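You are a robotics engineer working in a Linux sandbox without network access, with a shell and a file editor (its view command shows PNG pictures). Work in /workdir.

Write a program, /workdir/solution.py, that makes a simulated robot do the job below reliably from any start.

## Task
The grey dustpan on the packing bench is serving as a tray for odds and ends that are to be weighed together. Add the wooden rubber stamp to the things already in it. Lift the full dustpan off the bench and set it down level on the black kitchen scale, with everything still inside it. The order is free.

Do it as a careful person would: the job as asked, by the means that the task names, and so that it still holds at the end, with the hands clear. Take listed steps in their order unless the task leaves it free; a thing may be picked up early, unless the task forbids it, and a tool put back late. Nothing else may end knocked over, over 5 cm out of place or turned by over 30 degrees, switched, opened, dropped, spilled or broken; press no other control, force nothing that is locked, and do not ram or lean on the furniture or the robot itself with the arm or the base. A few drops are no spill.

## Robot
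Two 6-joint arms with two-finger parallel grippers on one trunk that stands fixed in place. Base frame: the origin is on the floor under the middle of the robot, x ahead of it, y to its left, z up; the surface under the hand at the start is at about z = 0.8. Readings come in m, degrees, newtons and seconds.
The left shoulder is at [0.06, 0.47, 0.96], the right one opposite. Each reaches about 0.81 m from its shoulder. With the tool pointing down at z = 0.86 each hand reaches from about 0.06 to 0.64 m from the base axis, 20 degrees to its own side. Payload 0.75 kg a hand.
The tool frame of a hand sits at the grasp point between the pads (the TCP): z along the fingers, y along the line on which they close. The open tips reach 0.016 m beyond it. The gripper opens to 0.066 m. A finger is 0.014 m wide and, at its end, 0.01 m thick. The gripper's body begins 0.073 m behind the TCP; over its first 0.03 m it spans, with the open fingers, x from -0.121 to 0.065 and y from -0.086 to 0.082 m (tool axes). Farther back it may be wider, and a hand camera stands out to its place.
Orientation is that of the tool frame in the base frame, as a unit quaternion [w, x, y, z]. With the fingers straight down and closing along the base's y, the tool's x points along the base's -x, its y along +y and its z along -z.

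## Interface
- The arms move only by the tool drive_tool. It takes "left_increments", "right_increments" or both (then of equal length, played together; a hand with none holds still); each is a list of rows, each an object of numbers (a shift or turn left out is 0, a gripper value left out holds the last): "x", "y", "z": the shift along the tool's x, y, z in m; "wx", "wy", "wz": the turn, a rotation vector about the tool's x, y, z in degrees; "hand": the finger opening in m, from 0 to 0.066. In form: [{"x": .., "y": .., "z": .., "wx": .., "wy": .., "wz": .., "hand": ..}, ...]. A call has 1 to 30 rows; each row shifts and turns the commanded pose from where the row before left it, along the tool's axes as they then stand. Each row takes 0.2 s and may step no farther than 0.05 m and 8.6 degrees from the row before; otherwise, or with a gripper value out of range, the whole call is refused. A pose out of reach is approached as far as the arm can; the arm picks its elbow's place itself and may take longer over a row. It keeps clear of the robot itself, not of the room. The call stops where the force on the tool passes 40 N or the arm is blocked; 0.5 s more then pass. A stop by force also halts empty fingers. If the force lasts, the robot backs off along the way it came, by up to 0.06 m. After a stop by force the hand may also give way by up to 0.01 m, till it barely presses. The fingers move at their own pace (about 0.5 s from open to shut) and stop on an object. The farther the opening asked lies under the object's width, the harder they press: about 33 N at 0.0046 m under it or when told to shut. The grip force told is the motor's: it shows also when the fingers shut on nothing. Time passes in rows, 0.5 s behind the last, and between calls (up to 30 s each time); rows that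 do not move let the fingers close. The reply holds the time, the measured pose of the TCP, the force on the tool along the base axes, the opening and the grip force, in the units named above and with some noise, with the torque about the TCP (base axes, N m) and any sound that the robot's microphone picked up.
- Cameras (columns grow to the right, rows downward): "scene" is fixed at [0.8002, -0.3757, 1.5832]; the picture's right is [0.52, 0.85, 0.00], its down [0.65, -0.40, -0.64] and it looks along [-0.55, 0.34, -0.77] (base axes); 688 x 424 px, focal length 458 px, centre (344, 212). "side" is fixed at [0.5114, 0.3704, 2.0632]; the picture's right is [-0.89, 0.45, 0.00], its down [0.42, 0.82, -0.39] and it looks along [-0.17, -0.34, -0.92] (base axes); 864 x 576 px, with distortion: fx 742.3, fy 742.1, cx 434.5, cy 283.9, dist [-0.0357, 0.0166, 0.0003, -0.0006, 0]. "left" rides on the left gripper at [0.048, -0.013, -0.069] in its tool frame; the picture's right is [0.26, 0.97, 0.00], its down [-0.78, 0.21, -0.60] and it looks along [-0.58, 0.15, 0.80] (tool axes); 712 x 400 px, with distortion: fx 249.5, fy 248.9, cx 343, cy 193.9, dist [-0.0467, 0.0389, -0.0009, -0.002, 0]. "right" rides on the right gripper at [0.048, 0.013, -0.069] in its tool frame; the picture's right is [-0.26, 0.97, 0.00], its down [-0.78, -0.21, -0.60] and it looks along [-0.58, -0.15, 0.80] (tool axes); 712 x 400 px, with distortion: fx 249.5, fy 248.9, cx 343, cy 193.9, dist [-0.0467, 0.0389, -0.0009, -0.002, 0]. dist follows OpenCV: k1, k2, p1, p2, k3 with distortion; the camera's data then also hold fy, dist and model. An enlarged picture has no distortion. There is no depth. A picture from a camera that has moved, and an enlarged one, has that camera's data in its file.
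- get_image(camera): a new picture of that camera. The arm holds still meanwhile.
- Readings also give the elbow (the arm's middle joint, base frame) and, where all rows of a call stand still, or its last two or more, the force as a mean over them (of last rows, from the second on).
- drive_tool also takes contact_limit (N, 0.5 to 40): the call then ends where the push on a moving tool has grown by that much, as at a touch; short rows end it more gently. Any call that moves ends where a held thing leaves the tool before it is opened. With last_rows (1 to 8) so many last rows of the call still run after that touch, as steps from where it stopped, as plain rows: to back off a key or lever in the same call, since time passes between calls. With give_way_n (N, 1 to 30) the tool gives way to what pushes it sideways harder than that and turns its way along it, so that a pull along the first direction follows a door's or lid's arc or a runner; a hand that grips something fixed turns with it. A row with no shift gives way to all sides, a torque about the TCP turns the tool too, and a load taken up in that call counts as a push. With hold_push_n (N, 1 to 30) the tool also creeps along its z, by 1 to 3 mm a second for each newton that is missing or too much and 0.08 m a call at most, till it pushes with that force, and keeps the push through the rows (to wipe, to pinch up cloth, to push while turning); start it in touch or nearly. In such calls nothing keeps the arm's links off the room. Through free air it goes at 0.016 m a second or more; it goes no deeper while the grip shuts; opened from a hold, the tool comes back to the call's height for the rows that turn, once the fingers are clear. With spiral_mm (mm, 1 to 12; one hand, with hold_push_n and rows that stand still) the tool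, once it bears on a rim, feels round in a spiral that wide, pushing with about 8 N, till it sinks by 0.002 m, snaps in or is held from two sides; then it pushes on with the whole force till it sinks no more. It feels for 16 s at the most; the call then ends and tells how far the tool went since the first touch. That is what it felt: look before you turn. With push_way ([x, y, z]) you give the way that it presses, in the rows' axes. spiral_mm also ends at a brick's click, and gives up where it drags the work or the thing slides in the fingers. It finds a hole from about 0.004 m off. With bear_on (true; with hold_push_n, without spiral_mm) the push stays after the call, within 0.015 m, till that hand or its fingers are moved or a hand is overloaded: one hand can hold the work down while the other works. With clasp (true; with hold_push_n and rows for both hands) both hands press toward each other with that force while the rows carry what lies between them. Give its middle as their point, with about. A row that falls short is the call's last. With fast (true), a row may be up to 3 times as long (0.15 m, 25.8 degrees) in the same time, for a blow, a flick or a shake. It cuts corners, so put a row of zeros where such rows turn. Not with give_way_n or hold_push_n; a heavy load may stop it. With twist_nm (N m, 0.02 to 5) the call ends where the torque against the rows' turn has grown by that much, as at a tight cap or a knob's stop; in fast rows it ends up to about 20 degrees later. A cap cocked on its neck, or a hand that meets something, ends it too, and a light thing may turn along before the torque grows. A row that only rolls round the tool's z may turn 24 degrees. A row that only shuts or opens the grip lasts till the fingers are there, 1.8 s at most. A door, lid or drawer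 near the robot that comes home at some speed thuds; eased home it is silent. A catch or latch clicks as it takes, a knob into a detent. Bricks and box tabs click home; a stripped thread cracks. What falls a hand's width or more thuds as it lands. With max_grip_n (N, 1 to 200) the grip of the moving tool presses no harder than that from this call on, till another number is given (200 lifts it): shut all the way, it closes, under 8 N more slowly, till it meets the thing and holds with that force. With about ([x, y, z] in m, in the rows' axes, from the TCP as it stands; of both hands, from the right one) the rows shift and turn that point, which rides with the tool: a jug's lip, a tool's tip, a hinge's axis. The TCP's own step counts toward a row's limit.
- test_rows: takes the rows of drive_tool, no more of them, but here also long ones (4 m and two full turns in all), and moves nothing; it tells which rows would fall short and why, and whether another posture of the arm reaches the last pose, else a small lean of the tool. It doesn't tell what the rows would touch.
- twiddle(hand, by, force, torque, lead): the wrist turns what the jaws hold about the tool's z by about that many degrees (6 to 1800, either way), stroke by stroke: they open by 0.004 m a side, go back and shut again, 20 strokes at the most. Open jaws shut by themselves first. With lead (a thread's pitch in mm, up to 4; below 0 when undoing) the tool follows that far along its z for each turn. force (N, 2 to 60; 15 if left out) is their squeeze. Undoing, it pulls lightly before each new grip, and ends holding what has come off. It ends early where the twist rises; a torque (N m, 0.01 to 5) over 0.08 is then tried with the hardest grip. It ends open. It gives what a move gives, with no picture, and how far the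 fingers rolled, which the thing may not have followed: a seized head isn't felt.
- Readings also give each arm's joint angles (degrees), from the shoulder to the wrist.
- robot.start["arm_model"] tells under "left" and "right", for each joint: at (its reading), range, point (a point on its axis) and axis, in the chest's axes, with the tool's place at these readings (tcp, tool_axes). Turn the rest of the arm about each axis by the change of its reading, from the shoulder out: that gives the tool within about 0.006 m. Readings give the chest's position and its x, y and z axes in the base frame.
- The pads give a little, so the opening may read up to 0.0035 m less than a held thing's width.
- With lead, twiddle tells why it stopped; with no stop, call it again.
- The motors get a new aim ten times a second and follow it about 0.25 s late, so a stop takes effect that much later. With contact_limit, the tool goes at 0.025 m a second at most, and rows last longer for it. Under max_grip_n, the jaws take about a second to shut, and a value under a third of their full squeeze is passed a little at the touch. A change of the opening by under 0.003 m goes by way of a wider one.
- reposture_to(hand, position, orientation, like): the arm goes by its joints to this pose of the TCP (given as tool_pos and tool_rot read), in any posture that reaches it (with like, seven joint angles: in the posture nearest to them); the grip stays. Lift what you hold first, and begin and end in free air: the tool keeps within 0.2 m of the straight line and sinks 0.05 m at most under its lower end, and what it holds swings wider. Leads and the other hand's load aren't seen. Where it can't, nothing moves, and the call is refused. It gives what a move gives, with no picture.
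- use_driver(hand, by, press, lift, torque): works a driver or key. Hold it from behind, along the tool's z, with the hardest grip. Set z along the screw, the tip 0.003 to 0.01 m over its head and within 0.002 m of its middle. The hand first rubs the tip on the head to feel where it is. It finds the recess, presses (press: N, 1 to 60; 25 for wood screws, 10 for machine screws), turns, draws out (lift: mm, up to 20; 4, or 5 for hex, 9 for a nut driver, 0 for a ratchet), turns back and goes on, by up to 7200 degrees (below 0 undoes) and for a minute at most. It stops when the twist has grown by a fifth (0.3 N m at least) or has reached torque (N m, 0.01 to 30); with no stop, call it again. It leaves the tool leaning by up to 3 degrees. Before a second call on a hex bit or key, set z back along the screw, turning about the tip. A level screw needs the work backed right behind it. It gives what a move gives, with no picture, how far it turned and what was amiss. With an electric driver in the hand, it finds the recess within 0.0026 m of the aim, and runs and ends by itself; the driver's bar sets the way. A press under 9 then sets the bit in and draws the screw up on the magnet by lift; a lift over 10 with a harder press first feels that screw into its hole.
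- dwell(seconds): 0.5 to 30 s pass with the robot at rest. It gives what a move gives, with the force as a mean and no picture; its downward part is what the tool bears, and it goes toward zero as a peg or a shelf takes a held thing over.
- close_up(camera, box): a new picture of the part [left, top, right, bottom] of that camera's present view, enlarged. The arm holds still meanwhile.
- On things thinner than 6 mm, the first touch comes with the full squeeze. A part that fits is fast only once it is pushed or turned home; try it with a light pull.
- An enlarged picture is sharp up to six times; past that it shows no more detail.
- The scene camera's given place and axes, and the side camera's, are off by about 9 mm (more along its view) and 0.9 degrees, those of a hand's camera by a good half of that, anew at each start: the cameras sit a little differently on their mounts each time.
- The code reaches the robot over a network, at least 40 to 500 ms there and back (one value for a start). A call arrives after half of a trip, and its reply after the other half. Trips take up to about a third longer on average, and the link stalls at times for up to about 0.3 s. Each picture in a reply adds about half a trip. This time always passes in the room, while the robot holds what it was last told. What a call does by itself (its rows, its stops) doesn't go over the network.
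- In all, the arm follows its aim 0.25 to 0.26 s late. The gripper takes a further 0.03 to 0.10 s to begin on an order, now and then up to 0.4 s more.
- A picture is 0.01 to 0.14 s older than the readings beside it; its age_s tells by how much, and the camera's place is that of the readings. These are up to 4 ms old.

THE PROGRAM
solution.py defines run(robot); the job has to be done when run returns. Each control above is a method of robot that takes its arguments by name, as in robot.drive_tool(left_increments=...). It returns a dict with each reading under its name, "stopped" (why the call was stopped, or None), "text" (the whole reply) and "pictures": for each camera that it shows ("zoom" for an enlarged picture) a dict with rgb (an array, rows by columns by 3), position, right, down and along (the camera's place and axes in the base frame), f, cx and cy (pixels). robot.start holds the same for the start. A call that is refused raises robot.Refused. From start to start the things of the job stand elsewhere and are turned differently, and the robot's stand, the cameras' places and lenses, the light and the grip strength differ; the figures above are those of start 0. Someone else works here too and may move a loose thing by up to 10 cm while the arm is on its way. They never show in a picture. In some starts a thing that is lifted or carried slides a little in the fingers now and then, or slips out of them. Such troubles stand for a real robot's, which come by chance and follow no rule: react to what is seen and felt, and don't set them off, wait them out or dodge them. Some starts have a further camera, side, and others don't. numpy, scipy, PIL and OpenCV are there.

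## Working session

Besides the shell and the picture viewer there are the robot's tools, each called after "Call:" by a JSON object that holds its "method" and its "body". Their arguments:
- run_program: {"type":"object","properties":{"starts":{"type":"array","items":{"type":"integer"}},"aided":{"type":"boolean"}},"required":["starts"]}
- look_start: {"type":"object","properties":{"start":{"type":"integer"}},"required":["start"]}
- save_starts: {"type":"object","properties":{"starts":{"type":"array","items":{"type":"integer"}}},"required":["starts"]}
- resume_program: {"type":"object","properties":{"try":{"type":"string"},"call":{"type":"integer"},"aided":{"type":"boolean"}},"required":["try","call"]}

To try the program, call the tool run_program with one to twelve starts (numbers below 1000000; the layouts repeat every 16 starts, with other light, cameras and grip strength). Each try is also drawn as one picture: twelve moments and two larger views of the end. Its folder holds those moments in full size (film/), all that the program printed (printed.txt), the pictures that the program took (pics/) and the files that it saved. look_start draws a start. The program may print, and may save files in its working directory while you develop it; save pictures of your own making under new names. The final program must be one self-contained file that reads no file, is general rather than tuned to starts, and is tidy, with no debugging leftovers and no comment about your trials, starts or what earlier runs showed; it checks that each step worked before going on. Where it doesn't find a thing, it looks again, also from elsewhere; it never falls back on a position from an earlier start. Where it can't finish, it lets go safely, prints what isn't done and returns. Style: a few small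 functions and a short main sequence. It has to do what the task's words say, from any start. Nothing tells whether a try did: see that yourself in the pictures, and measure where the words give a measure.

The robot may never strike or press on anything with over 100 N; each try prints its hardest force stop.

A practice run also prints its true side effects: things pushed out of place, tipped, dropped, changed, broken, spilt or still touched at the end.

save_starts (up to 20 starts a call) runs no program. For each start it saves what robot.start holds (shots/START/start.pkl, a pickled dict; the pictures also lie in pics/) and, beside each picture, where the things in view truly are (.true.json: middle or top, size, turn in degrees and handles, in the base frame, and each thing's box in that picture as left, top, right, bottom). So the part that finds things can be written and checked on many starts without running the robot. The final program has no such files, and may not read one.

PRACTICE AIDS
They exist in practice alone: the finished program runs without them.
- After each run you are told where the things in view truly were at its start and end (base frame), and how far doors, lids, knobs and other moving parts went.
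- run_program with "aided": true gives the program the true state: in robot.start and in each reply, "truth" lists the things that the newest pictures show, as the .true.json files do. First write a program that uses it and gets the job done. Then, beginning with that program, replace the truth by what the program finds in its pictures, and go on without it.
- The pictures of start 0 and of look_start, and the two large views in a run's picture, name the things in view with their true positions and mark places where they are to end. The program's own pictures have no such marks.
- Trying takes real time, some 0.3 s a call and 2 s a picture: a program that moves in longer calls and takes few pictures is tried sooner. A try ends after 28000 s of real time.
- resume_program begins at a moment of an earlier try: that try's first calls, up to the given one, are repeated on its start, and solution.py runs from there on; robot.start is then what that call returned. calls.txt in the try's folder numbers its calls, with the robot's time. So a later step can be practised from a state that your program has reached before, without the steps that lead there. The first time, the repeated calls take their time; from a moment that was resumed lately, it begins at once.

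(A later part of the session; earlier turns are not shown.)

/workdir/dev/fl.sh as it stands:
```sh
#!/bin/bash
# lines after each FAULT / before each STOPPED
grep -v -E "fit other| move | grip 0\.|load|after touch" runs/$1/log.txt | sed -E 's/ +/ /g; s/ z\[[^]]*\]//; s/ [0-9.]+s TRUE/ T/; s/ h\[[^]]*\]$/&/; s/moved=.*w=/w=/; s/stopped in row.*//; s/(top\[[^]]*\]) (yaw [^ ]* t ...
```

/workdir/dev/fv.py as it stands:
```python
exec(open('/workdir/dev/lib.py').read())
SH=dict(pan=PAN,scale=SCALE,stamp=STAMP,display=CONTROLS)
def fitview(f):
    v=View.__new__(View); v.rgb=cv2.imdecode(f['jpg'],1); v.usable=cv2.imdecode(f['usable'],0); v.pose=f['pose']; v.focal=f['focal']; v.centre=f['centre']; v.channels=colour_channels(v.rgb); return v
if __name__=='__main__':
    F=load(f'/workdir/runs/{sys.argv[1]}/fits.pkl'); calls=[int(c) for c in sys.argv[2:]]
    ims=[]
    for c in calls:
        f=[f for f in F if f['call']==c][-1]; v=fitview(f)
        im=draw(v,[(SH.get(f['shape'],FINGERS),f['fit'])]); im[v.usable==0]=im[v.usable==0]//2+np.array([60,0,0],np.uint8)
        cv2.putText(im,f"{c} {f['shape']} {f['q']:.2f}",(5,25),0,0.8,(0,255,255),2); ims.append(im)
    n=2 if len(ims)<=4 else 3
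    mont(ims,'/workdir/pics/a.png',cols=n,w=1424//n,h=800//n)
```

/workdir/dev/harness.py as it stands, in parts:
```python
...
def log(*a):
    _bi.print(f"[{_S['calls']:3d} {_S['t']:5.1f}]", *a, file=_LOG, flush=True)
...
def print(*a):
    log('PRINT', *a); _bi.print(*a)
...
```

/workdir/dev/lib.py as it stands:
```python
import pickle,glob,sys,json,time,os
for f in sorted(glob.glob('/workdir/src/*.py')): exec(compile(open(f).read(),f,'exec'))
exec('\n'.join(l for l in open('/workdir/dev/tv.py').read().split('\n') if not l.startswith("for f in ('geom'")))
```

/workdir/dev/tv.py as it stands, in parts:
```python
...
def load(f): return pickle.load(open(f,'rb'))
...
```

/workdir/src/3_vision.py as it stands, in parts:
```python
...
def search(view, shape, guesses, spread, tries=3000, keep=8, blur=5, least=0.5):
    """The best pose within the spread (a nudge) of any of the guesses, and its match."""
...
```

```bash
cd /workdir; cat > dev/t25.py <<'E'
import pickle,glob,numpy as np,re,sys
np.set_printoptions(precision=1,suppress=True,linewidth=200)
rows=[]; ends=[]
for r in sorted(sum([glob.glob('/workdir/runs/'+p+'*') for p in (sys.argv[1:] or ['014','015','016','018','019'])],[])):
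    L=open(r+'/log.txt').read().split('\n'); M=pickle.load(open(r+'/moves.pkl','rb'))[0]
    held=None; first=None; sc=None; seen=set(); last=None
    for l in L:
        if not l.startswith('['): continue
        c=int(l[1:4])
        m=re.search(r'(\w+) grip ([\d.]+) .* w=([\d.]+)',l)
        if m:
            held=None
            if m[2]=='0' and float(m[3])<0.01: held=dict(side=m[1],z=[x for x in M if x['call']==c][0]['pose'][2,3]*1e3,t=None)
        m=re.search(r'fit scale scene q=([\d.]+) \((\S+) (\S+) (\S+) .* d\[',l)
        if m and sc is None and float(m[1])>0.6 and c>3: sc=float(m[4])-800
        m=re.search(r'fit pan scene q=([\d.]+) \((\S+) (\S+) (\S+) .* d\[.*top\[(\S+), (\S+), (\S+)\] yaw \S+ tilt (\d+)',l)
        if m and c not in seen and c>1 and float(m[1])>0.55:
            seen.add(c); z=float(m[4]); tz=float(m[7])*1e3-5
            if first is None: first=z-tz
            if held:
                if held['t'] is None: held['t']=tz; held['e']=z-tz; continue
                h=[x for x in M if x['call']<=c and x['side']==held['side']][-1]['pose'][2,3]*1e3
                rows.append((h-held['z']+held['t']-tz, z-tz-first, z-tz-held['e'], z-tz-(sc or 0), float(m[6])*1e3, int(m[8]),held['side']=='left'))
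                last=rows[-1]
            elif tz>820: e=(first,sc,z-tz)
    if last is not None: ends.append((*e,*last[:4])); print(r[-12:],np.array(ends[-1]),end=' |')
    if len(ends)%2==0: print()
a=np.array(rows); a=a[a[:,0]<22]
print('\nall strides: dead-reck err, fit-first, fit-atgrip, fit-scale\n',np.percentile(a[:,:4],[1,10,50,90,99],axis=0))
E=np.array(ends); print('end-first',np.percentile(E[:,2]-E[:,0],[0,10,50,90,100]),'end-scale',np.percentile(E[:,2]-E[:,1],[0,10,50,90,100])); print(np.percentile(E[:,3:],[0,10,50,90,100],axis=0))
E
python3 dev/t25.py
```

```text
014_start101 [-6.  -6.  -9.  -3.3  0.   0.   0. ] |014_start102 [12.  15.  18.   0.5  5.   5.   2. ] |
014_start103 [19.  21.  25.  34.1  5.   1.   3. ] |014_start104 [-17.  -16.  -18.   -2.5   2.   -1.    1. ] |
014_start105 [-1.  10.   8.   2.3  8.   3.  -3. ] |014_start106 [-4.   1.   0.  -1.7  6.   3.   1. ] |
014_start107 [ 0.  13.  13.   5.1 11.   0.  -2. ] |014_start108 [-6.  -2.  -4.  22.6  6.   6.   2. ] |
/014_start15 [-27.  -13.  -23.    1.3   8.    9.   -6. ] |/014_start25 [-2.   7.   9.   1.6  7.   0.  -2. ] |
015_start103 [19. 22. 25.  1.  5.  3.  2.] |015_start109 [-1.   1.   4.  -0.4  4.   9.   2. ] |
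015_start110 [-2.   2.   0.  -2.6  4.   6.   0. ] |015_start111 [-14.   -4.   -8.   -1.9   2.    2.   -8. ] |
015_start112 [ 9.  10.  13.   2.6  3.   3.   2. ] |015_start113 [11.  17.  14.  -3.5  5.   7.  -1. ] |
015_start114 [ 8.  13.  12.   3.6  4.   3.  -1. ] |015_start115 [-4.   2.   3.   0.2  7.   4.   1. ] |
015_start116 [-20.  -20.  -19.   -2.1   3.    3.    3. ] |015_start117 [-20.  -16.  -18.   -5.2   0.   -1.   -4. ] |
015_start118 [-7.  -7.  -7.  -2.9 -1.  -2.  -1. ] |/015_start25 [-2.   7.  11.   6.5  7.   7.  -2. ] |
016_start112 [ 9.   9.  13.   2.5  3.   3.   3. ] |016_start114 [ 8.  13.  11.  -7.4  1.  -1.  -4. ] |
016_start116 [-20.  -20.  -19.    2.7   3.    1.    3. ] |016_start119 [-9.   4.   5.   2.7 11.   8.  -2. ] |
016_start120 [ 9.  10.  12.  -1.6  6.   8.   5. ] |016_start121 [4.  5.  6.  2.5 1.  0.  0. ] |
016_start122 [ 1.   1.   3.  -7.4  3.   3.   3. ] |/016_start25 [-2.   7.   9.   5.4  6.   6.  -3. ] |

018_start131 [-4.  -3.  -3.   3.1  3.   1.   2. ] |018_start133 [-2.  -2.   0.  -0.8  0.   1.   0. ] |
018_start134 [-8.  -7.  -3.   2.4  7.   4.   6. ] |018_start135 [-8.  -7.  -3.   5.7 -1.  -2.  -1. ] |
018_start136 [2.  1.  5.  0.4 3.  4.  4. ] |018_start137 [-10.   -1.    1.    2.7   8.    5.   -1. ] |
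019_start138 [10.   9.   9.  -4.1  2.   3.   3. ] |019_start139 [19.  28.  31.  -0.2 13.  -2.   4. ] |
019_start140 [-5.  -4.  -4.  -0.1  0.  -4.  -1. ] |019_start141 [ 5.  24.  21.   0.7 19.   2.   0. ] |
019_start142 [-12.  -5.  -8.  -1.   5.   1.  -2.] |019_start143 [-7.  -6.  -6.   1.7  2.   2.   1. ] |
019_start144 [ 7.  14.  14.   3.2  7.   3.   0. ] |019_start145 [-12.  -11.   -9.   -1.9  -3.   -3.   -4. ] |

all strides: dead-reck err, fit-first, fit-atgrip, fit-scale
 [[ -6.3  -2.5  -4.  -14. ]
 [ -2.   -1.   -2.   -7. ]
 [  0.2   2.    1.   -1. ]
 [  3.6   8.    6.    3. ]
 [ 12.8  18.   11.    5. ]]
end-first [-3.   1.   4.  11.7 16. ] end-scale [-10.  -3.   1.   4.   4.]
[[-7.4 -3.  -4.  -8. ]
 [-3.4  0.  -1.7 -3.7]
 [ 0.6  4.   3.   0. ]
 [ 5.3  8.   7.   3. ]
 [34.1 19.   9.   6. ]]
```

```bash
cd /workdir && grep -E "fit other" runs/019_start142/log.txt | cut -c1-90 | sed -n 1,16p; python3 dev/fv.py 019_start142 57 61 117 122
```

```text
[ 12  34.9]   fit other left q=0.85  d[-2  6 -4  0  1 -1] 1.1s
[ 15  43.5]   fit other left q=0.85  d[ 4  4 -4  1  0  0] 1.0s
[ 18  49.7]   fit other left q=0.86  d[ 4  4 -4  1  1  0] 1.2s
[ 20  54.0]   fit other left q=0.86  d[ 4  4 -4  1  1  0] 1.2s
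[ 55 130.1]   fit other left q=0.86  d[-2  6 -4  0  1  0] 1.0s
[ 57 134.9]   fit other left q=0.87  d[ 6  3 -3  1  0  0] 1.1s
[ 59 139.7]   fit other left q=0.86  d[ 6  3 -3  1  0  0] 1.0s
[ 61 143.6]   fit other left q=0.86  d[ 6  3 -3  1  0  0] 1.0s
[ 74 168.1]   fit other left q=0.86  d[-2  6 -4  0  1  0] 1.1s
[ 76 173.3]   fit other left q=0.86  d[ 6  3 -3  1  0  0] 1.0s
[ 79 178.4]   fit other left q=0.87  d[ 6  3 -3  1  0  0] 0.9s
[ 81 181.9]   fit other left q=0.88  d[ 6  3 -3  1  0 -1] 1.1s
[115 242.5]   fit other right q=0.86  d[-3  0 -1  0  1  1] 0.8s
[117 247.4]   fit other right q=0.86  d[ 0 -4  0 -1  0  1] 0.9s
[119 251.7]   fit other right q=0.87  d[ 0 -3  0 -1  1  1] 1.0s
[122 256.2]   fit other right q=0.87  d[ 0 -3  0 -1  1  1] 1.1s
```

View /workdir/pics/a.png

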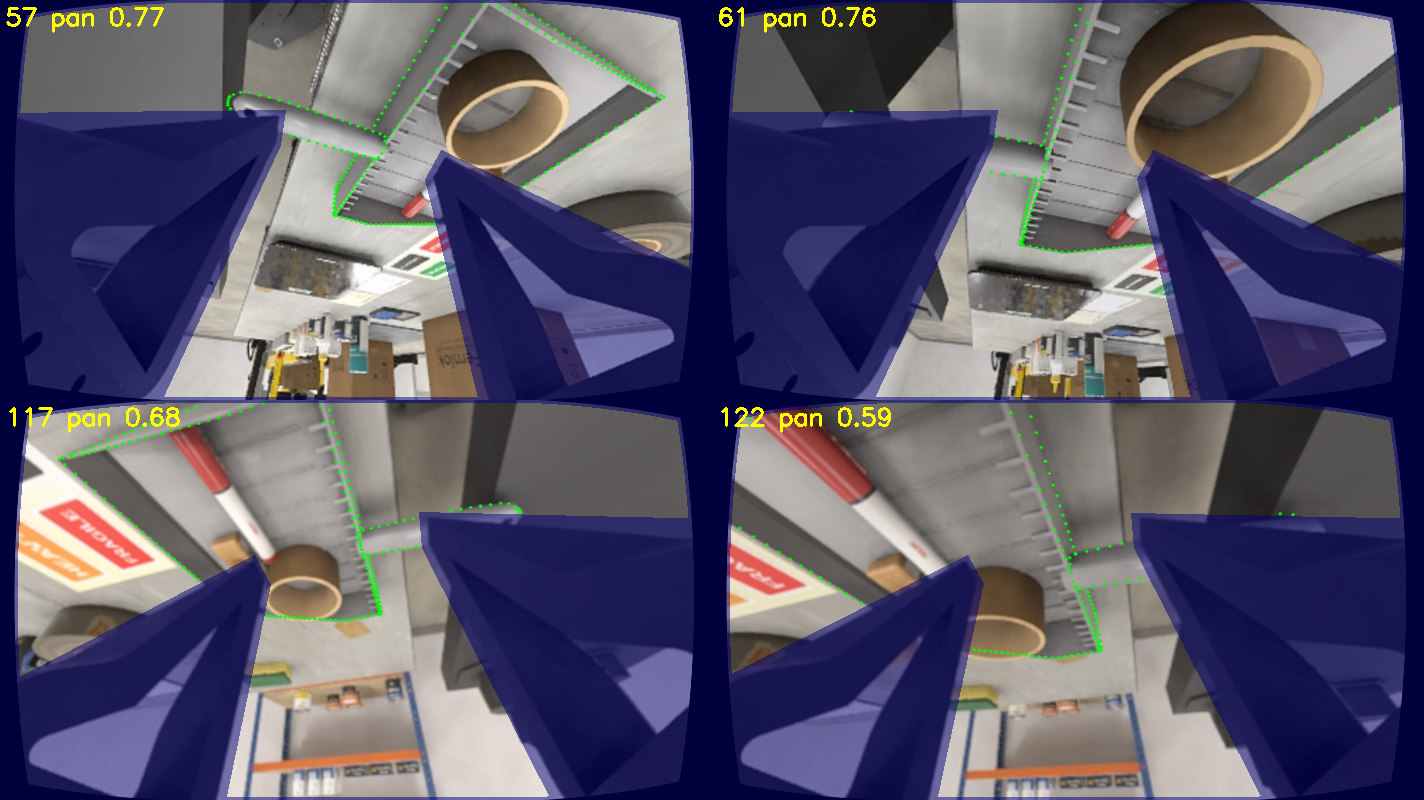

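```bash
cd /workdir && dev/fl.sh 019_start144 52 66; dev/fl.sh 019_start144 118 140 | grep -v "fit scale"; cat > dev/t26.py <<'E'
import pickle,glob,numpy as np,sys
np.set_printoptions(precision=1,suppress=True,linewidth=200)
R={'left':[],'right':[]}
for r in sorted(sum([glob.glob('/workdir/runs/'+p+'*') for p in (sys.argv[1:] or ['014','015','016','018','019'])],[])):
    M=pickle.load(open(r+'/moves.pkl','rb'))[0]
    for i,m in enumerate(M):
        if 'target' not in m and not m['k'] and 0.022<m['w']<0.0255 and i and M[i-1]['w']>0.06:
            seq=[]
            for n in M[i+1:]:
                if 'target' not in n: break
                seq.append(n)
            seq=[n for n in seq if np.allclose(n['target'],seq[-1]['target'])] if seq and seq[-1]['target'][2,3]<0.87 else []
            if seq: d=(seq[0]['pose']-seq[0]['target'])[:3,3]*1e3; R[m['side']].append((*d,len(seq),seq[0]['F'][2],max(n['F'][2] for n in seq),seq[-1]['pose'][2,3]*1e3))
for k,v in R.items(): print(k,len(v),'dx dy dz n F0 Fmax z\n',np.percentile(v,[0,5,25,50,75,90,95,100],axis=0))
E
python3 dev/t26.py
```

```text
[ 52 113.6] fit stamp scene q=0.64 (375 91 845 | -0.4 -2.6 94.5) d[ -2 -4 -18 -1 -2 0] T yaw -85.0 tilt 0 h[0.394, 0.107, 0.864]
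[ 52 113.6] fit stamp scene q=0.62 (385 101 861 | 0.5 -2.1 94.1) d[ 8 6 -1 -1 -1 -1] T yaw -85.0 tilt 0 h[0.394, 0.107, 0.864]
[ 52 113.6] plan left tool (312 174 825 | -11.8 -11.8 -89.3) -> (287 32 825 | -11.8 -11.8 -89.4) place (368 -8 800 | 0.0 0.0 0.1) 0.0s
[ 52 113.6] FAULT dustpan before take -0.055 -0.028
[ 56 127.3] fit pan left q=0.52 (337 130 821 | -6.7 -0.1 -1.9) d[-1 24 21 -7 0 6] T top[0.4, 0.137, 0.805] yaw 0.0 tilt 0
[ 59 133.4] fit pan left q=0.54 (329 138 816 | -4.5 -3.4 -3.1) d[-8 8 -5 2 -3 -1] T top[0.4, 0.137, 0.805] yaw 0.0 tilt 0
[ 62 138.6] fit pan left q=0.60 (325 139 809 | -1.9 -5.9 -4.6) d[-4 1 -8 3 -3 -1] T top[0.4, 0.137, 0.805] yaw 0.0 tilt 0
[ 65 146.8] left grip 0 w=0.0000 g=24.0 F=[-0.6, 0.6, 5.9]
[ 65 146.8] PRINT Looking again, since the fingers missed the dustpan.
[118 259.3] fit pan right q=0.69 (378 -7 789 | -0.9 -4.3 2.7) d[-2 5 -2 1 -1 0] T top[0.374, -0.012, 0.805] yaw 0.0 tilt 0
[121 264.6] fit pan right q=0.60 (375 -8 792 | -1.3 -3.3 3.1) d[-3 0 3 -1 1 0] T top[0.374, -0.012, 0.805] yaw 0.0 tilt 0
[124 272.1] right grip 0 w=0.0028 g=30.5 F=[-8.3, -14.2, 5.4]
[124 272.1] FAULT scale -0.056 -0.02
[125 272.1] fit pan scene q=0.75 (375 -8 813 | -0.3 0.3 -0.6) d[ 6 5 8 0 -1 -1] T top[0.376, -0.011, 0.806] yaw -1.0 tilt 1
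[125 272.1] fit pan scene q=0.75 (372 -12 808 | -0.6 0.6 -0.6) d[ 3 2 2 0 0 -1] T top[0.376, -0.011, 0.806] yaw -1.0 tilt 1
[127 277.4] PRINT Looking again, since the dustpan slipped out of the fingers.
[133 287.3] fit pan scene q=0.82 (370 -12 814 | -0.5 0.7 -0.8) d[ -2 0 -47 0 0 0] T top[0.37, -0.016, 0.805] yaw -1.0 tilt 0
[133 287.3] fit pan scene q=0.61 (393 14 859 | 0.3 0.3 -0.3) d[21 26 -1 1 -1 0] T top[0.37, -0.016, 0.805] yaw -1.0 tilt 0
[135 287.3] fit stamp scene q=0.27 (331 -28 845 | 0.6 -3.0 94.2) d[-23 27 -18 0 -1 2] T yaw -93.0 tilt 90 h[0.322, -0.042, 0.819]
[135 287.3] fit stamp scene q=0.11 (365 -63 863 | 1.6 -2.3 88.3) d[11 -8 0 0 0 -4] T yaw -93.0 tilt 90 h[0.322, -0.042, 0.819]
[136 287.3] fit stamp scene q=0.27 (332 -27 846 | 1.1 -2.9 95.1) d[-22 28 -16 0 -1 3] T yaw -93.0 tilt 90 h[0.322, -0.042, 0.819]
[136 287.3] fit stamp scene q=0.11 (365 -63 863 | 1.6 -2.3 88.3) d[11 -8 0 0 0 -4] T yaw -93.0 tilt 90 h[0.322, -0.042, 0.819]
[137 287.3] fit stamp scene q=0.60 (310 -52 816 | 66.7 -69.2 -71.9) T yaw -93.0 tilt 90 h[0.322, -0.042, 0.819]
[138 287.3] fit stamp scene q=0.62 (305 -58 806 | 68.3 -69.2 -75.2) d[-4 -4 -8 0 2 -2] T yaw -93.0 tilt 90 h[0.322, -0.042, 0.819]
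[138 287.3] fit stamp scene q=0.63 (311 -52 814 | 69.3 -69.9 -74.1) d[ 1 2 0 0 1 -1] T yaw -93.0 tilt 90 h[0.322, -0.042, 0.819]
[138 287.3] plan right tool (281 -61 825 | 11.7 -11.8 88.6) -> (287 -306 849 | 11.8 -11.8 89.5) place (368 -266 824 | 0.0 0.0 0.0) 0.0s
left 47 dx dy dz n F0 Fmax z
 [[ -3.5  -2.5  -2.    1.    3.8   3.8 815.9]
 [ -2.3  -1.6  -1.2   1.    4.8   4.8 818.3]
 [ -1.1   0.1   0.2   1.    5.6   5.6 820.2]
 [ -0.2   0.9   1.    1.    6.4   6.4 823.6]
 [  0.6   1.5   2.3   2.    8.8   9.6 825.2]
 [  2.1   2.1   3.    2.   12.5  13.8 826.4]
 [  2.6   2.9   6.    3.4  15.2  17.7 827.7]
 [  7.    4.1  10.6   7.   18.3  36.4 831.8]]
right 61 dx dy dz n F0 Fmax z
 [[ -4.6  -6.   -3.4   1.    2.7   2.7 813.8]
 [ -2.4  -4.3  -2.4   1.    3.2   3.3 816.4]
 [ -1.3  -3.3  -1.3   1.    4.7   4.8 817.6]
 [ -0.4  -2.4   0.4   2.    6.1   6.4 820.9]
 [  0.7  -0.7   1.6   2.    7.6   8.2 825.6]
 [  1.6  -0.    3.5   6.    9.1  16.6 847.3]
 [  2.    0.5   4.2   7.   11.   20.2 848.1]
 [  3.2   1.1   5.9   7.   13.   28.3 849.2]]
```

```bash
cd /workdir && cat build.sh && wc -l src/*.py
```

```text
#!/bin/sh
cd /workdir && cat src/*.py > solution.py && if [ "$1" = dev ]; then cat dev/harness.py >> solution.py; fi; python3 -m py_compile solution.py && wc -l solution.py
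   19 src/0_head.py
   50 src/1_poses.py
  125 src/2_shapes.py
  149 src/3_vision.py
   39 src/4_chain.py
  118 src/5_arm.py
  221 src/6_find.py
  209 src/7_steps.py
  930 total
```

```bash
cd /workdir && ls src && for f in $(ls src/*.py | head -3); do echo "#### $f"; cat $f; done
```

```text
0_head.py
1_poses.py
2_shapes.py
3_vision.py
4_chain.py
5_arm.py
6_find.py
7_steps.py
#### src/0_head.py
"""Put the rubber stamp into the dustpan, then set the dustpan down on the kitchen scale.

Things are found by fitting the outlines of simple solid models to the edges in the pictures: roughly
in a fixed camera, and exactly, relative to the fingers, in the camera of the hand that takes them.
Lengths are in metres and angles in degrees; poses are 4 x 4 matrices in the base frame.
"""
import itertools

import cv2
import numpy as np
from numpy.linalg import inv, norm
from scipy.spatial import ConvexHull
from scipy.spatial.transform import Rotation


class Setback(Exception):
    """A step did not work out; the robot has to look again before it goes on."""


#### src/1_poses.py
# ---------------------------------------------------------------- poses

def shift(x=0.0, y=0.0, z=0.0):
    pose = np.eye(4)
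    pose[:3, 3] = x, y, z
    return pose


def turn(x=0.0, y=0.0, z=0.0):
    """A turn by a rotation vector in degrees."""
    pose = np.eye(4)
    pose[:3, :3] = Rotation.from_rotvec([x, y, z], degrees=True).as_matrix()
    return pose


def placed(position, axes):
    """The pose with this position and the axes of another pose."""
    pose = axes.copy()
    pose[:3, 3] = position
    return pose


def apply(pose, points):
    return np.asarray(points) @ pose[:3, :3].T + pose[:3, 3]


def nudge(pose, step):
    """Shift (m) and turn (degrees) a pose about its own origin, along the base axes."""
    return placed(pose[:3, 3] + step[:3], turn(*step[3:]) @ pose)


def gap(start, end):
    """The nudge that takes one pose to another."""
    spin = Rotation.from_matrix(end[:3, :3] @ start[:3, :3].T).as_rotvec(degrees=True)
    return np.r_[end[:3, 3] - start[:3, 3], spin]


def yaw(pose):
    return np.degrees(np.arctan2(pose[1, 0], pose[0, 0]))


def tilt(pose):
    return np.degrees(np.arccos(np.clip(pose[2, 2], -1, 1)))


def level(pose, height):
    """The pose upright at this height."""
    return shift(*pose[:2, 3], height) @ turn(z=yaw(pose))


#### src/2_shapes.py
# ---------------------------------------------------------------- shapes made of convex parts

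class Part:
    """A convex solid with sample points along its edges. It looks brighter (contrast 1) or darker (-1)
    than what is around it, or either (0); with contrast None it only hides other parts."""

    def __init__(self, corners, contrast=0, spacing=0.008):
        hull = ConvexHull(corners)
        self.corners, self.planes, self.contrast = hull.points, hull.equations, contrast
        samples = []
        for face, (ends, neighbours) in enumerate(zip(hull.simplices, hull.neighbors)):
            for k, other in enumerate(neighbours):
                if other > face and self.planes[face, :3] @ self.planes[other, :3] < 0.9999:
                    a, b = hull.points[np.delete(ends, k)]
                    n = int(np.ceil(norm(b - a) / spacing))
                    samples += [[*(a + (b - a) * (i + 0.5) / n), *((b - a) / n), face, other] for i in range(n)]
        samples = np.array(samples)
        self.points, self.steps, self.faces = samples[:, :3], samples[:, 3:6], samples[:, 6:].astype(int)

    def rim(self, eye):
        """Points of the outline seen from the eye, and the outward normals of their planes of sight."""
        facing = self.planes @ [*eye, 1] > 0
        on = facing[self.faces[:, 0]] != facing[self.faces[:, 1]]
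        normals = np.cross(self.steps[on], self.points[on] - eye)
        outward = self.planes[self.faces[on], :3].sum(axis=1)
        return self.points[on], normals * np.sign((normals * outward).sum(axis=1, keepdims=True))

    def hides(self, eye, points, depth):
        """Which of the rays from the eye to the points, cut to this share of their length, hit the part."""
        slope = (points - eye) @ self.planes[:, :3].T
        with np.errstate(divide='ignore', invalid='ignore'):
            meet = -(self.planes @ [*eye, 1]) / slope
        enter = np.where(slope < 0, meet, 0).max(axis=1)
        leave = np.where(slope > 0, meet, np.inf).min(axis=1)
        return enter < np.minimum(leave, depth)


def box(xs, ys, zs):
    return [(x, y, z) for x in xs for y in ys for z in zs]


def rounded_box(half_x, half_y, radius, zs):
    angles = np.radians(np.arange(0, 360, 15) + 7.5)
    return [(np.sign(c) * (half_x - radius) + radius * c, np.sign(s) * (half_y - radius) + radius * s, z)
            for c, s in zip(np.cos(angles), np.sin(angles)) for z in zs]


def lathe(profile, sides=24):
    """A body turned about the z axis from (radius, z) pairs."""
    angles = np.linspace(0, 2 * np.pi, sides, endpoint=False)
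    return np.array([(r * np.cos(a), r * np.sin(a), z) for r, z in profile for a in angles])


class Shape:
    """Parts in a frame of their own, and the channel of a picture in which their outline shows.
    Where that channel is a colour, only the outer outline of the whole shows."""

    def __init__(self, parts, channel='light'):
        self.parts, self.channel = parts, channel
        self.corners = np.concatenate([part.corners for part in parts])

    def outline(self, eye):
        """Visible outline points, the normals of their planes of sight, and their contrasts."""
        depth = 0.99 if self.channel == 'light' else np.inf
        rims = [(i, *part.rim(eye)) for i, part in enumerate(self.parts) if part.contrast is not None]
        owner = np.concatenate([[i] * len(points) for i, points, _ in rims]).astype(int)
        points, normals = (np.concatenate([rim[k] for rim in rims]) for k in (1, 2))
        seen = ~np.any([part.hides(eye, points, depth) & (owner != i) for i, part in enumerate(self.parts)], axis=0)
        return points[seen], normals[seen], np.array([self.parts[i].contrast for i in owner[seen]])


def fingers_shape():
    """The ends of the two wide open fingers, in the tool's frame."""
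    parts = []
    for side in (-1, 1):
        y = side * WIDE_OPEN / 2
        tip = box((-0.0017, 0.0077), (y, y + side * 0.002), [0.016])
        root = box((-0.0184, 0.0244), [y + side * 0.0048], [-0.03]) + box((-0.0114, 0.0174), [y + side * 0.0219], [-0.03])
        parts += [Part(tip + root, -1, 0.002), Part(box((-0.03, 0.03), (y, y + side * 0.03), (-0.024, -0.04)), None)]
    return Shape(parts)


def pan_shape():
    """The dustpan. Its origin is under the middle of its floor, with x toward the lip."""
    back, ridge, half, height = -0.0815, 0.0897, 0.1225, 0.045
    lip = box([ridge], (-0.121, 0.121), (0, 0.0105)) + box([0.1335], (-half, half), (0, 0.001))
    walls = [box((back, -0.032), ys, (0, height)) + box([0.1205], ys, (0, 0.0015)) for ys in ((-half, -0.121), (0.121, half))]
    walls.append(box((back, -0.08), (-half, half), (0, height)))
    handle = lathe([(0.0115, 0), (0.0125, 0.044), (0.0125, 0.09), (0.0105, 0.12), (0.004, 0.129)], 12)
    handle = apply(shift(back, 0, 0.042) @ turn(y=-86), handle)
    floor = box((back, ridge), (-half, half), (0, 0.003))
    return Shape([Part(lip, -1), Part(handle), Part(floor, None)] + [Part(wall) for wall in walls])


def scale_shapes():
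    """The scale, and its display and tare button alone. The origin is under the middle; they lie toward -y.
    Parts that are listed more than once count for more."""
    display = Part(box((-0.031, 0.031), (-0.119, -0.095), (SCALE_TOP, SCALE_TOP + 0.0005)), 1, 0.004)
    button = Part(lathe([(0.0095, 0), (0.0095, 0.003)], 16) + [0.078, -0.106, SCALE_TOP], 0, 0.003)
    body = Part(rounded_box(0.12, 0.14, 0.023, (0.006, SCALE_TOP)), -1)
    top = Part(rounded_box(0.119, 0.139, 0.023, (SCALE_TOP - 0.0005, SCALE_TOP)))
    controls = [display] * 2 + [button] * 3
    return Shape([body, top] + controls), Shape(controls)


def stamp_shape():
    """The stamp. Its origin is the middle of its knob. The block's long sides may bear a label."""
    knob = [(KNOB * np.sin(a), KNOB * np.cos(a)) for a in np.radians(np.arange(8, 125, 14))] + [(0.0065, -0.027)]
    neck = [(0.0065, -0.025), (0.009, -0.0445)]
    top = rounded_box(0.0315, 0.0152, 0.0035, (-0.0445, -0.047))
    ends = [apply(shift(x), rounded_box(0.004, 0.0152, 0.0035, (-0.045, -0.0575))) for x in (-0.0275, 0.0275)]
    middle = box((-0.027, 0.027), (-0.0148, 0.0148), (-0.046, -0.061))
    wooden = [lathe(knob, 20), lathe(neck, 12), top, *ends]
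    return Shape([Part(corners, 1, 0.003) for corners in wooden] + [Part(middle, None)], 'wood')


BENCH = 0.8
SCALE_TOP = 0.024
PAN_FLOOR = 0.004
KNOB = 0.0165
KNOB_HEIGHT = 0.061
WIDE_OPEN = 0.066
FINGERS, PAN, STAMP, (SCALE, CONTROLS) = fingers_shape(), pan_shape(), stamp_shape(), scale_shapes()
```

```bash
cd /workdir && for f in src/3_vision.py src/4_chain.py src/5_arm.py; do echo "#### $f"; cat $f; done
```

```text
#### src/3_vision.py
# ---------------------------------------------------------------- finding shapes in pictures

class View:
    """An undistorted picture with its camera's pose (x right, y down, z along)."""

    def __init__(self, picture):
        self.focal = np.array([picture['f'], picture.get('fy', picture['f'])])
        self.centre = np.array([picture['cx'], picture['cy']])
        self.pose = shift(*picture['position'])
        axes = np.c_[picture['right'], picture['down'], picture['along']]
        self.pose[:3, :3] = Rotation.from_matrix(axes).as_matrix()
        rgb = np.asarray(picture['rgb'], np.uint8)
        self.usable = np.ones(rgb.shape[:2], np.uint8)
        if picture.get('dist') is not None:
            lens = np.array([[self.focal[0], 0, self.centre[0]], [0, self.focal[1], self.centre[1]], [0, 0, 1]])
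            rgb, self.usable = (cv2.undistort(im, lens, np.array(picture['dist'], float)) for im in (rgb, self.usable))
        self.usable = cv2.erode(self.usable, np.ones((7, 7), np.uint8), borderValue=0)
        self.rgb = rgb
        self.channels = colour_channels(rgb)

    def project(self, points):
        local = apply(inv(self.pose), points)
        return self.centre + self.focal * local[..., :2] / np.maximum(local[..., 2:], 1e-3)

    def shows(self, pixels):
        return sample(self.usable, pixels, cv2.INTER_NEAREST) > 0

    def cover(self, pixels):
        """Leave out the part of the picture that these pixels span."""
        cv2.fillConvexPoly(self.usable, cv2.convexHull(np.clip(pixels, -2e4, 2e4).astype(np.int32)), 0)

    def outline(self, shape, pose):
        """A shape's outline in this picture: points (base frame), pixels, pixel normals, contrasts, weights."""
        points, normals, contrast = shape.outline(apply(inv(pose), self.pose[:3, 3]))
        points = apply(pose, points)
        pixels = self.project(points)
        normals = (normals @ pose[:3, :3].T @ self.pose[:3, :3])[:, :2]
        size = norm(normals, axis=1)
        weights = size / np.maximum(norm(points - self.pose[:3, 3], axis=1), 0.02)
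        shown = self.shows(pixels) & (size > 0)
        return points[shown], pixels[shown], normals[shown] / size[shown, None], contrast[shown], weights[shown] / weights.sum()


def sample(image, pixels, mode=cv2.INTER_LINEAR):
    grid = np.clip(pixels, -1e4, 1e4).astype(np.float32).reshape(len(pixels), -1, 2)
    return cv2.remap(image, grid, None, mode).reshape(pixels.shape[:-1])


def colour_channels(rgb):
    """Brightness and the likeness to the stamp's wood, scaled so that a clear edge is a step of about one."""
    logs = np.log(cv2.GaussianBlur(rgb.astype(np.float32), (0, 0), 0.7) + 12)
    warm, green = logs[..., 0] - logs[..., 2], logs[..., 1] - (logs[..., 0] + logs[..., 2]) / 2
    grey = (np.abs(warm) < 0.35) & (logs[..., 1] > 4.3)
    warm, green = warm - np.median(warm[grey]), green - np.median(green[grey])
    wood = np.interp(warm, (0, 0.6, 0.85, 1.05), (0, 1, 1, 0)) * np.clip(2 - np.abs(green - 0.03) / 0.09, 0, 1)
    return {'light': logs.mean(axis=2) / 0.15, 'wood': 2 * wood.astype(np.float32)}


def edge_strength(view, shape, pixels, normals, contrast, offsets):
    """How much the picture looks like the shape's edge at these offsets along each normal, from 0 to 1."""
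    image = view.channels[shape.channel]
    spots = pixels[:, None] + normals[:, None] * offsets[:, None]
    across, along = normals[:, None] * 1.0, normals[:, None, ::-1] * [1.0, -1.0]
    step = sum(sample(image, spots - across + k * along) - sample(image, spots + across + k * along) for k in (-1.5, 0, 1.5)) / 3
    side = sample(image, spots + along) - sample(image, spots - along)
    step = np.where(contrast[:, None] == 0, np.abs(step), step * contrast[:, None])
    step = np.maximum(step - np.abs(side), 0) * view.shows(spots)
    return step / (step + 0.35)


def match(view, shape, pose, least=0.5):
    """The share of the shape's outline that lies on edges of the picture: of what is in view, but of so much at least."""
    _, pixels, normals, contrast, weights = view.outline(shape, pose)
    if weights.sum() < 0.15:
        return 0.0
    strength = edge_strength(view, shape, pixels, normals, contrast, np.array([-1.0, 0.0, 1.0])).max(axis=1)
    return float(strength @ weights / max(weights.sum(), least))


def refine(view, shape, pose, spread, reaches=(12, 8, 5, 3, 2), prior=None):
    """Pull a pose onto the edges in the picture. It stays near the prior within about the spread (a nudge)."""
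    prior = pose if prior is None else prior
    for reach in reaches:
        points, pixels, normals, contrast, weights = view.outline(shape, pose)
        if len(points) < 12:
            break
        offsets = np.arange(-reach - 1, reach + 1.1, 0.5)
        strength = edge_strength(view, shape, pixels, normals, contrast, offsets)
        peak = (strength >= np.roll(strength, 1, 1)) & (strength >= np.roll(strength, -1, 1))
        strength = strength ** 2 * peak
        arms = points - pose[:3, 3]
        motions = [np.broadcast_to(axis, arms.shape) for axis in np.eye(3)] + [np.cross(np.radians(axis), arms) for axis in np.eye(3)]
        slopes = np.stack([((view.project(points + 1e-4 * m) - pixels) * normals).sum(axis=1) / 1e-4 for m in motions], axis=1)
        trust = 40 * weights / weights.sum()
        step = np.zeros(6)
        for width in reach * np.array([0.6, 0.5, 0.4, 0.35, 0.3, 0.3]) + 0.3:
            votes = strength * np.exp(-0.5 * ((offsets - (slopes @ step)[:, None]) / width) ** 2)
            total = votes.sum(axis=1)
            weighted = slopes.T * trust * total / (total + 0.15) / width ** 2
            stiffness = 1 / np.asarray(spread) ** 2
            step = np.linalg.solve(weighted @ slopes + np.diag(stiffness),
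                                   weighted @ (votes @ offsets / (total + 1e-9)) + stiffness * gap(pose, prior))
        pose = nudge(pose, step)
    return pose


def edge_maps(view, channel, blur):
    """For twelve directions, how near each pixel is to an edge that gets darker in that direction."""
    image = view.channels[channel]
    slope_x, slope_y = (cv2.Sobel(image, cv2.CV_32F, *order) / 4 * view.usable for order in ((1, 0), (0, 1)))
    size = np.hypot(slope_x, slope_y) + 1e-6
    maps = []
    for angle in np.radians(np.arange(0, 360, 30)):
        fit = np.clip(-(slope_x * np.cos(angle) + slope_y * np.sin(angle)) / size, 0, 1) ** 8 * size ** 2 / (size ** 2 + 0.15)
        fit = cv2.blur(fit.astype(np.float32), (3, 3))
        maps.append(cv2.GaussianBlur(cv2.dilate(fit, np.ones((blur | 1,) * 2, np.uint8)), (0, 0), blur / 2))
    signed = np.array(maps)
    either = np.maximum(signed, np.roll(signed, 6, axis=0))
    return np.concatenate([signed - 0.5 * signed.mean(axis=0), either - 0.5 * either.mean(axis=0)])


def search(view, shape, guesses, spread, tries=3000, keep=8, blur=5, least=0.5):
    """The best pose within the spread (a nudge) of any of the guesses, and its match."""
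    maps = edge_maps(view, shape.channel, blur)
    random = np.random.default_rng(0)
    spread = np.asarray(spread, float)
    found = []
    for guess in guesses:
        points, _, normals, contrast, weights = view.outline(shape, guess)
        if weights.sum() < 0.15:
            continue
        pick = np.searchsorted(np.cumsum(weights), (np.arange(80) + 0.5) / 80 * weights.sum())
        angle = np.degrees(np.arctan2(normals[pick, 1], normals[pick, 0])) + 180 * (contrast[pick] < 0)
        layer = np.round(angle / 30).astype(int) % 12 + 12 * (contrast[pick] == 0)
        steps = random.uniform(-1, 1, (tries, 6)) * spread
        for narrow in (0.25, 0.12, 0):
            turns = Rotation.from_rotvec(steps[:, 3:], degrees=True).as_matrix()
            pixels = view.project((points[pick] - guess[:3, 3]) @ turns.transpose(0, 2, 1) + guess[:3, 3] + steps[:, None, :3])
            columns, rows = np.clip(np.round(pixels), 0, [maps.shape[2] - 1, maps.shape[1] - 1]).astype(int).transpose(2, 0, 1)
            scores = (maps[layer, rows, columns] * view.usable[rows, columns]).mean(axis=1) * min(1, weights.sum() / least)
            best = steps[np.argsort(-scores)[:max(4, tries // 100)]]
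            steps = np.clip(np.concatenate([best, np.repeat(best, 30, axis=0)]), -spread, spread)
            steps[len(best):] += random.normal(size=(30 * len(best), 6)) * spread * narrow
        found += [(scores.max(), nudge(guess, best[0]), guess)]
    found.sort(key=lambda entry: -entry[0])
    poses = [refine(view, shape, pose, spread + 1e-5, (1.5 * blur, blur, 3, 2, 2), guess) for _, pose, guess in found[:keep]]
    return max(((pose, match(view, shape, pose, least)) for pose in poses), key=lambda entry: entry[1], default=(None, 0.0))


#### src/4_chain.py
# ---------------------------------------------------------------- the arms

class Chain:
    """An arm's kinematics, from the robot's own description of it."""

    def __init__(self, start, side):
        model = start['arm_model'][side]
        chest = shift(*start['chest position'])
        chest[:3, :3] = np.array(start['chest axes']).T
        self.used = [i for i, (low, high) in enumerate(model['range']) if high > low]
        self.at, self.limits, axes, points = (np.array(model[key], float)[self.used] for key in ('at', 'range', 'axis', 'point'))
        self.axes = axes @ chest[:3, :3].T / norm(axes, axis=1, keepdims=True)
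        self.points = apply(chest, points)
        self.tool = shift(*model['tcp'])
        self.tool[:3, :3] = Rotation.from_matrix(np.array(model['tool_axes']).T).as_matrix()
        self.tool = chest @ self.tool

    def forward(self, joints):
        """The tool's pose, and its nudge for one degree of each joint."""
        pose, axes, points = np.eye(4), [], []
        for axis, point, angle in zip(self.axes, self.points, joints - self.at):
            axes.append(pose[:3, :3] @ axis)
            points.append(apply(pose, point))
            pose = pose @ shift(*point) @ turn(*axis * angle) @ shift(*-point)
        pose = pose @ self.tool
        return pose, np.c_[np.cross(np.radians(axes), pose[:3, 3] - points), axes].T

    def solve(self, pose, joints):
        """The joint angles for a pose, found from those given; None if it is out of reach."""
        for _ in range(30):
            reached, slopes = self.forward(joints)
            miss = gap(reached, pose)
            if norm(miss[:3]) < 2e-4 and norm(miss[3:]) < 0.05:
                return joints
            step = np.linalg.lstsq(slopes, miss, rcond=None)[0]
            joints = np.clip(joints + step * min(1, 25 / np.abs(step).max()), *self.limits.T)
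        return None


#### src/5_arm.py
DOWN = turn(y=180)
STAND_OFF = 0.09


class Arm:
    """One arm with its gripper and its hand camera."""

    def __init__(self, robot, side):
        self.robot, self.side, self.reply, self.shut = robot, side, robot.start, False
        self.chain = chain = Chain(robot.start, side)
        self.shoulder, self.wrist = chain.points[1], apply(inv(chain.tool), chain.points[4])
        self.length = norm(np.diff(chain.points[[1, 2, 4]], axis=0), axis=1).sum()
        self.brightest = robot.start['pictures'][side]['rgb']
        self.mount = inv(self.pose()) @ View(robot.start['pictures'][side]).pose
        self.rest = shift(0.24, self.shoulder[1], BENCH + 0.33) @ turn(y=-30) @ DOWN
        self.rest_joints = chain.solve(self.rest, chain.at)

    def pose(self):
        w, x, y, z = self.reply[self.side + '_tool_rot']
        pose = shift(*self.reply[self.side + '_tool_pos'])
        pose[:3, :3] = Rotation.from_quat([x, y, z, w]).as_matrix()
        return pose

    def opening(self):
        return self.reply[self.side + '_gripper_width']

    def holds(self):
        return self.shut and self.opening() > 0.0015

    def twist(self, pose):
        """By how much the hand is turned away from the arm's own direction."""
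        outward = pose[:2, 3] - self.shoulder[:2]
        return np.degrees(np.arccos(np.clip(-pose[:2, 0] @ outward / norm(pose[:2, 0]) / norm(outward), -1, 1)))

    def slack(self, pose):
        """How much farther than to this pose the arm could stretch."""
        return self.length - norm(apply(pose, self.wrist) - self.shoulder)

    def reaches(self, poses, slack=0.022):
        """Whether the arm gets to these poses in turn, neither stretched out nor near a joint's limit."""
        if min(map(self.slack, poses)) < slack:
            return False
        joints = self.rest_joints
        for pose in poses:
            joints = self.chain.solve(pose, joints) if self.twist(pose) < 100 else None
            if joints is None or np.abs(joints[:, None] - self.chain.limits).min() < 10:
                return False
        return True

    def drive(self, rows, **options):
        for first in range(0, len(rows), 30):
            self.reply = self.robot.drive_tool(**{self.side + '_increments': rows[first:first + 30]}, **options)
            if self.reply['stopped']:
                raise Setback(f"the {self.side} arm was stopped: {self.reply['stopped']}")

    def glide(self, target, pace=0.03):
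        """One straight move toward a pose, by about this far a row."""
        pose = self.pose()
        whole = gap(pose, target)
        count = int(max(norm(whole[:3]) / pace, norm(whole[3:]) / (200 * pace))) + 1
        rows = []
        for _ in range(count):
            step = gap(np.eye(4), inv(pose) @ nudge(pose, whole / count))
            rows.append(dict(zip(('x', 'y', 'z', 'wx', 'wy', 'wz'), step.tolist())))
            pose = nudge(pose, whole / count)
        self.drive(rows)

    def move(self, target, pace=0.03, tolerance=0.005):
        """Go to a pose, and make up for what the soft joints leave of the way."""
        for _ in range(7):
            self.glide(target, pace)
            miss = gap(self.pose(), target)
            if norm(miss[:3]) < tolerance and norm(miss[3:]) < 300 * tolerance:
                return

    def grip(self, opening):
        self.shut = self.shut or opening == 0
        self.drive([{'hand': opening}])
        self.shut = opening == 0

    def touch_down(self, push):
        """Sink straight down until what is held bears with so many newtons on what is under it."""
        for _ in range(5):
            height = self.pose()[2, 3]
            self.drive([{}] * 20, hold_push_n=push, push_way=(-self.pose()[2, :3]).tolist())
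            if height - self.pose()[2, 3] < 0.004:
                return

    def travel(self, target):
        """Go to a pose by way of the free air over the bench, leaving and arriving along the fingers."""
        here = self.pose()
        height = max(BENCH + 0.17, min(here[2, 3], target[2, 3]))
        for pose in (here, target):
            if pose[2, 3] < height - 0.02:
                self.glide(pose @ shift(z=(height - pose[2, 3]) / min(pose[2, 2], -0.5)), 0.02)
        self.move(target, tolerance=0.008)

    def park(self):
        if norm(gap(self.pose(), self.rest)[:3]) > 0.03:
            self.travel(self.rest)

    def look(self):
        """A picture of the wide open hand's camera, placed by where the fingers appear, and with them left out.
        The black fingers show best in the brightest of all such pictures so far."""
        picture = self.robot.get_image(camera=self.side)['pictures'][self.side]
        self.brightest = np.maximum(self.brightest, picture['rgb'])
        view = View(picture)
        tool = view.pose @ inv(self.mount)
        seen, quality = search(View({**picture, 'rgb': self.brightest}), FINGERS, [tool] * 6, spread(0.012, 0.012, 0.7, 0.7), blur=7)
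        if quality > 0.6:
            view.pose = tool @ inv(seen) @ view.pose
        corners = np.array([(0.010, 0.031, 0.018), (-0.004, 0.031, 0.018), (0.019, 0.061, -0.03), (-0.02, 0.036, -0.03)])
        for side in (-1, 1):
            tips, roots = view.project(apply(tool, corners * [1, side, 1])).reshape(2, 2, 2)
            view.cover(np.r_[tips, tips + 20 * (roots - tips)])
        return view
```

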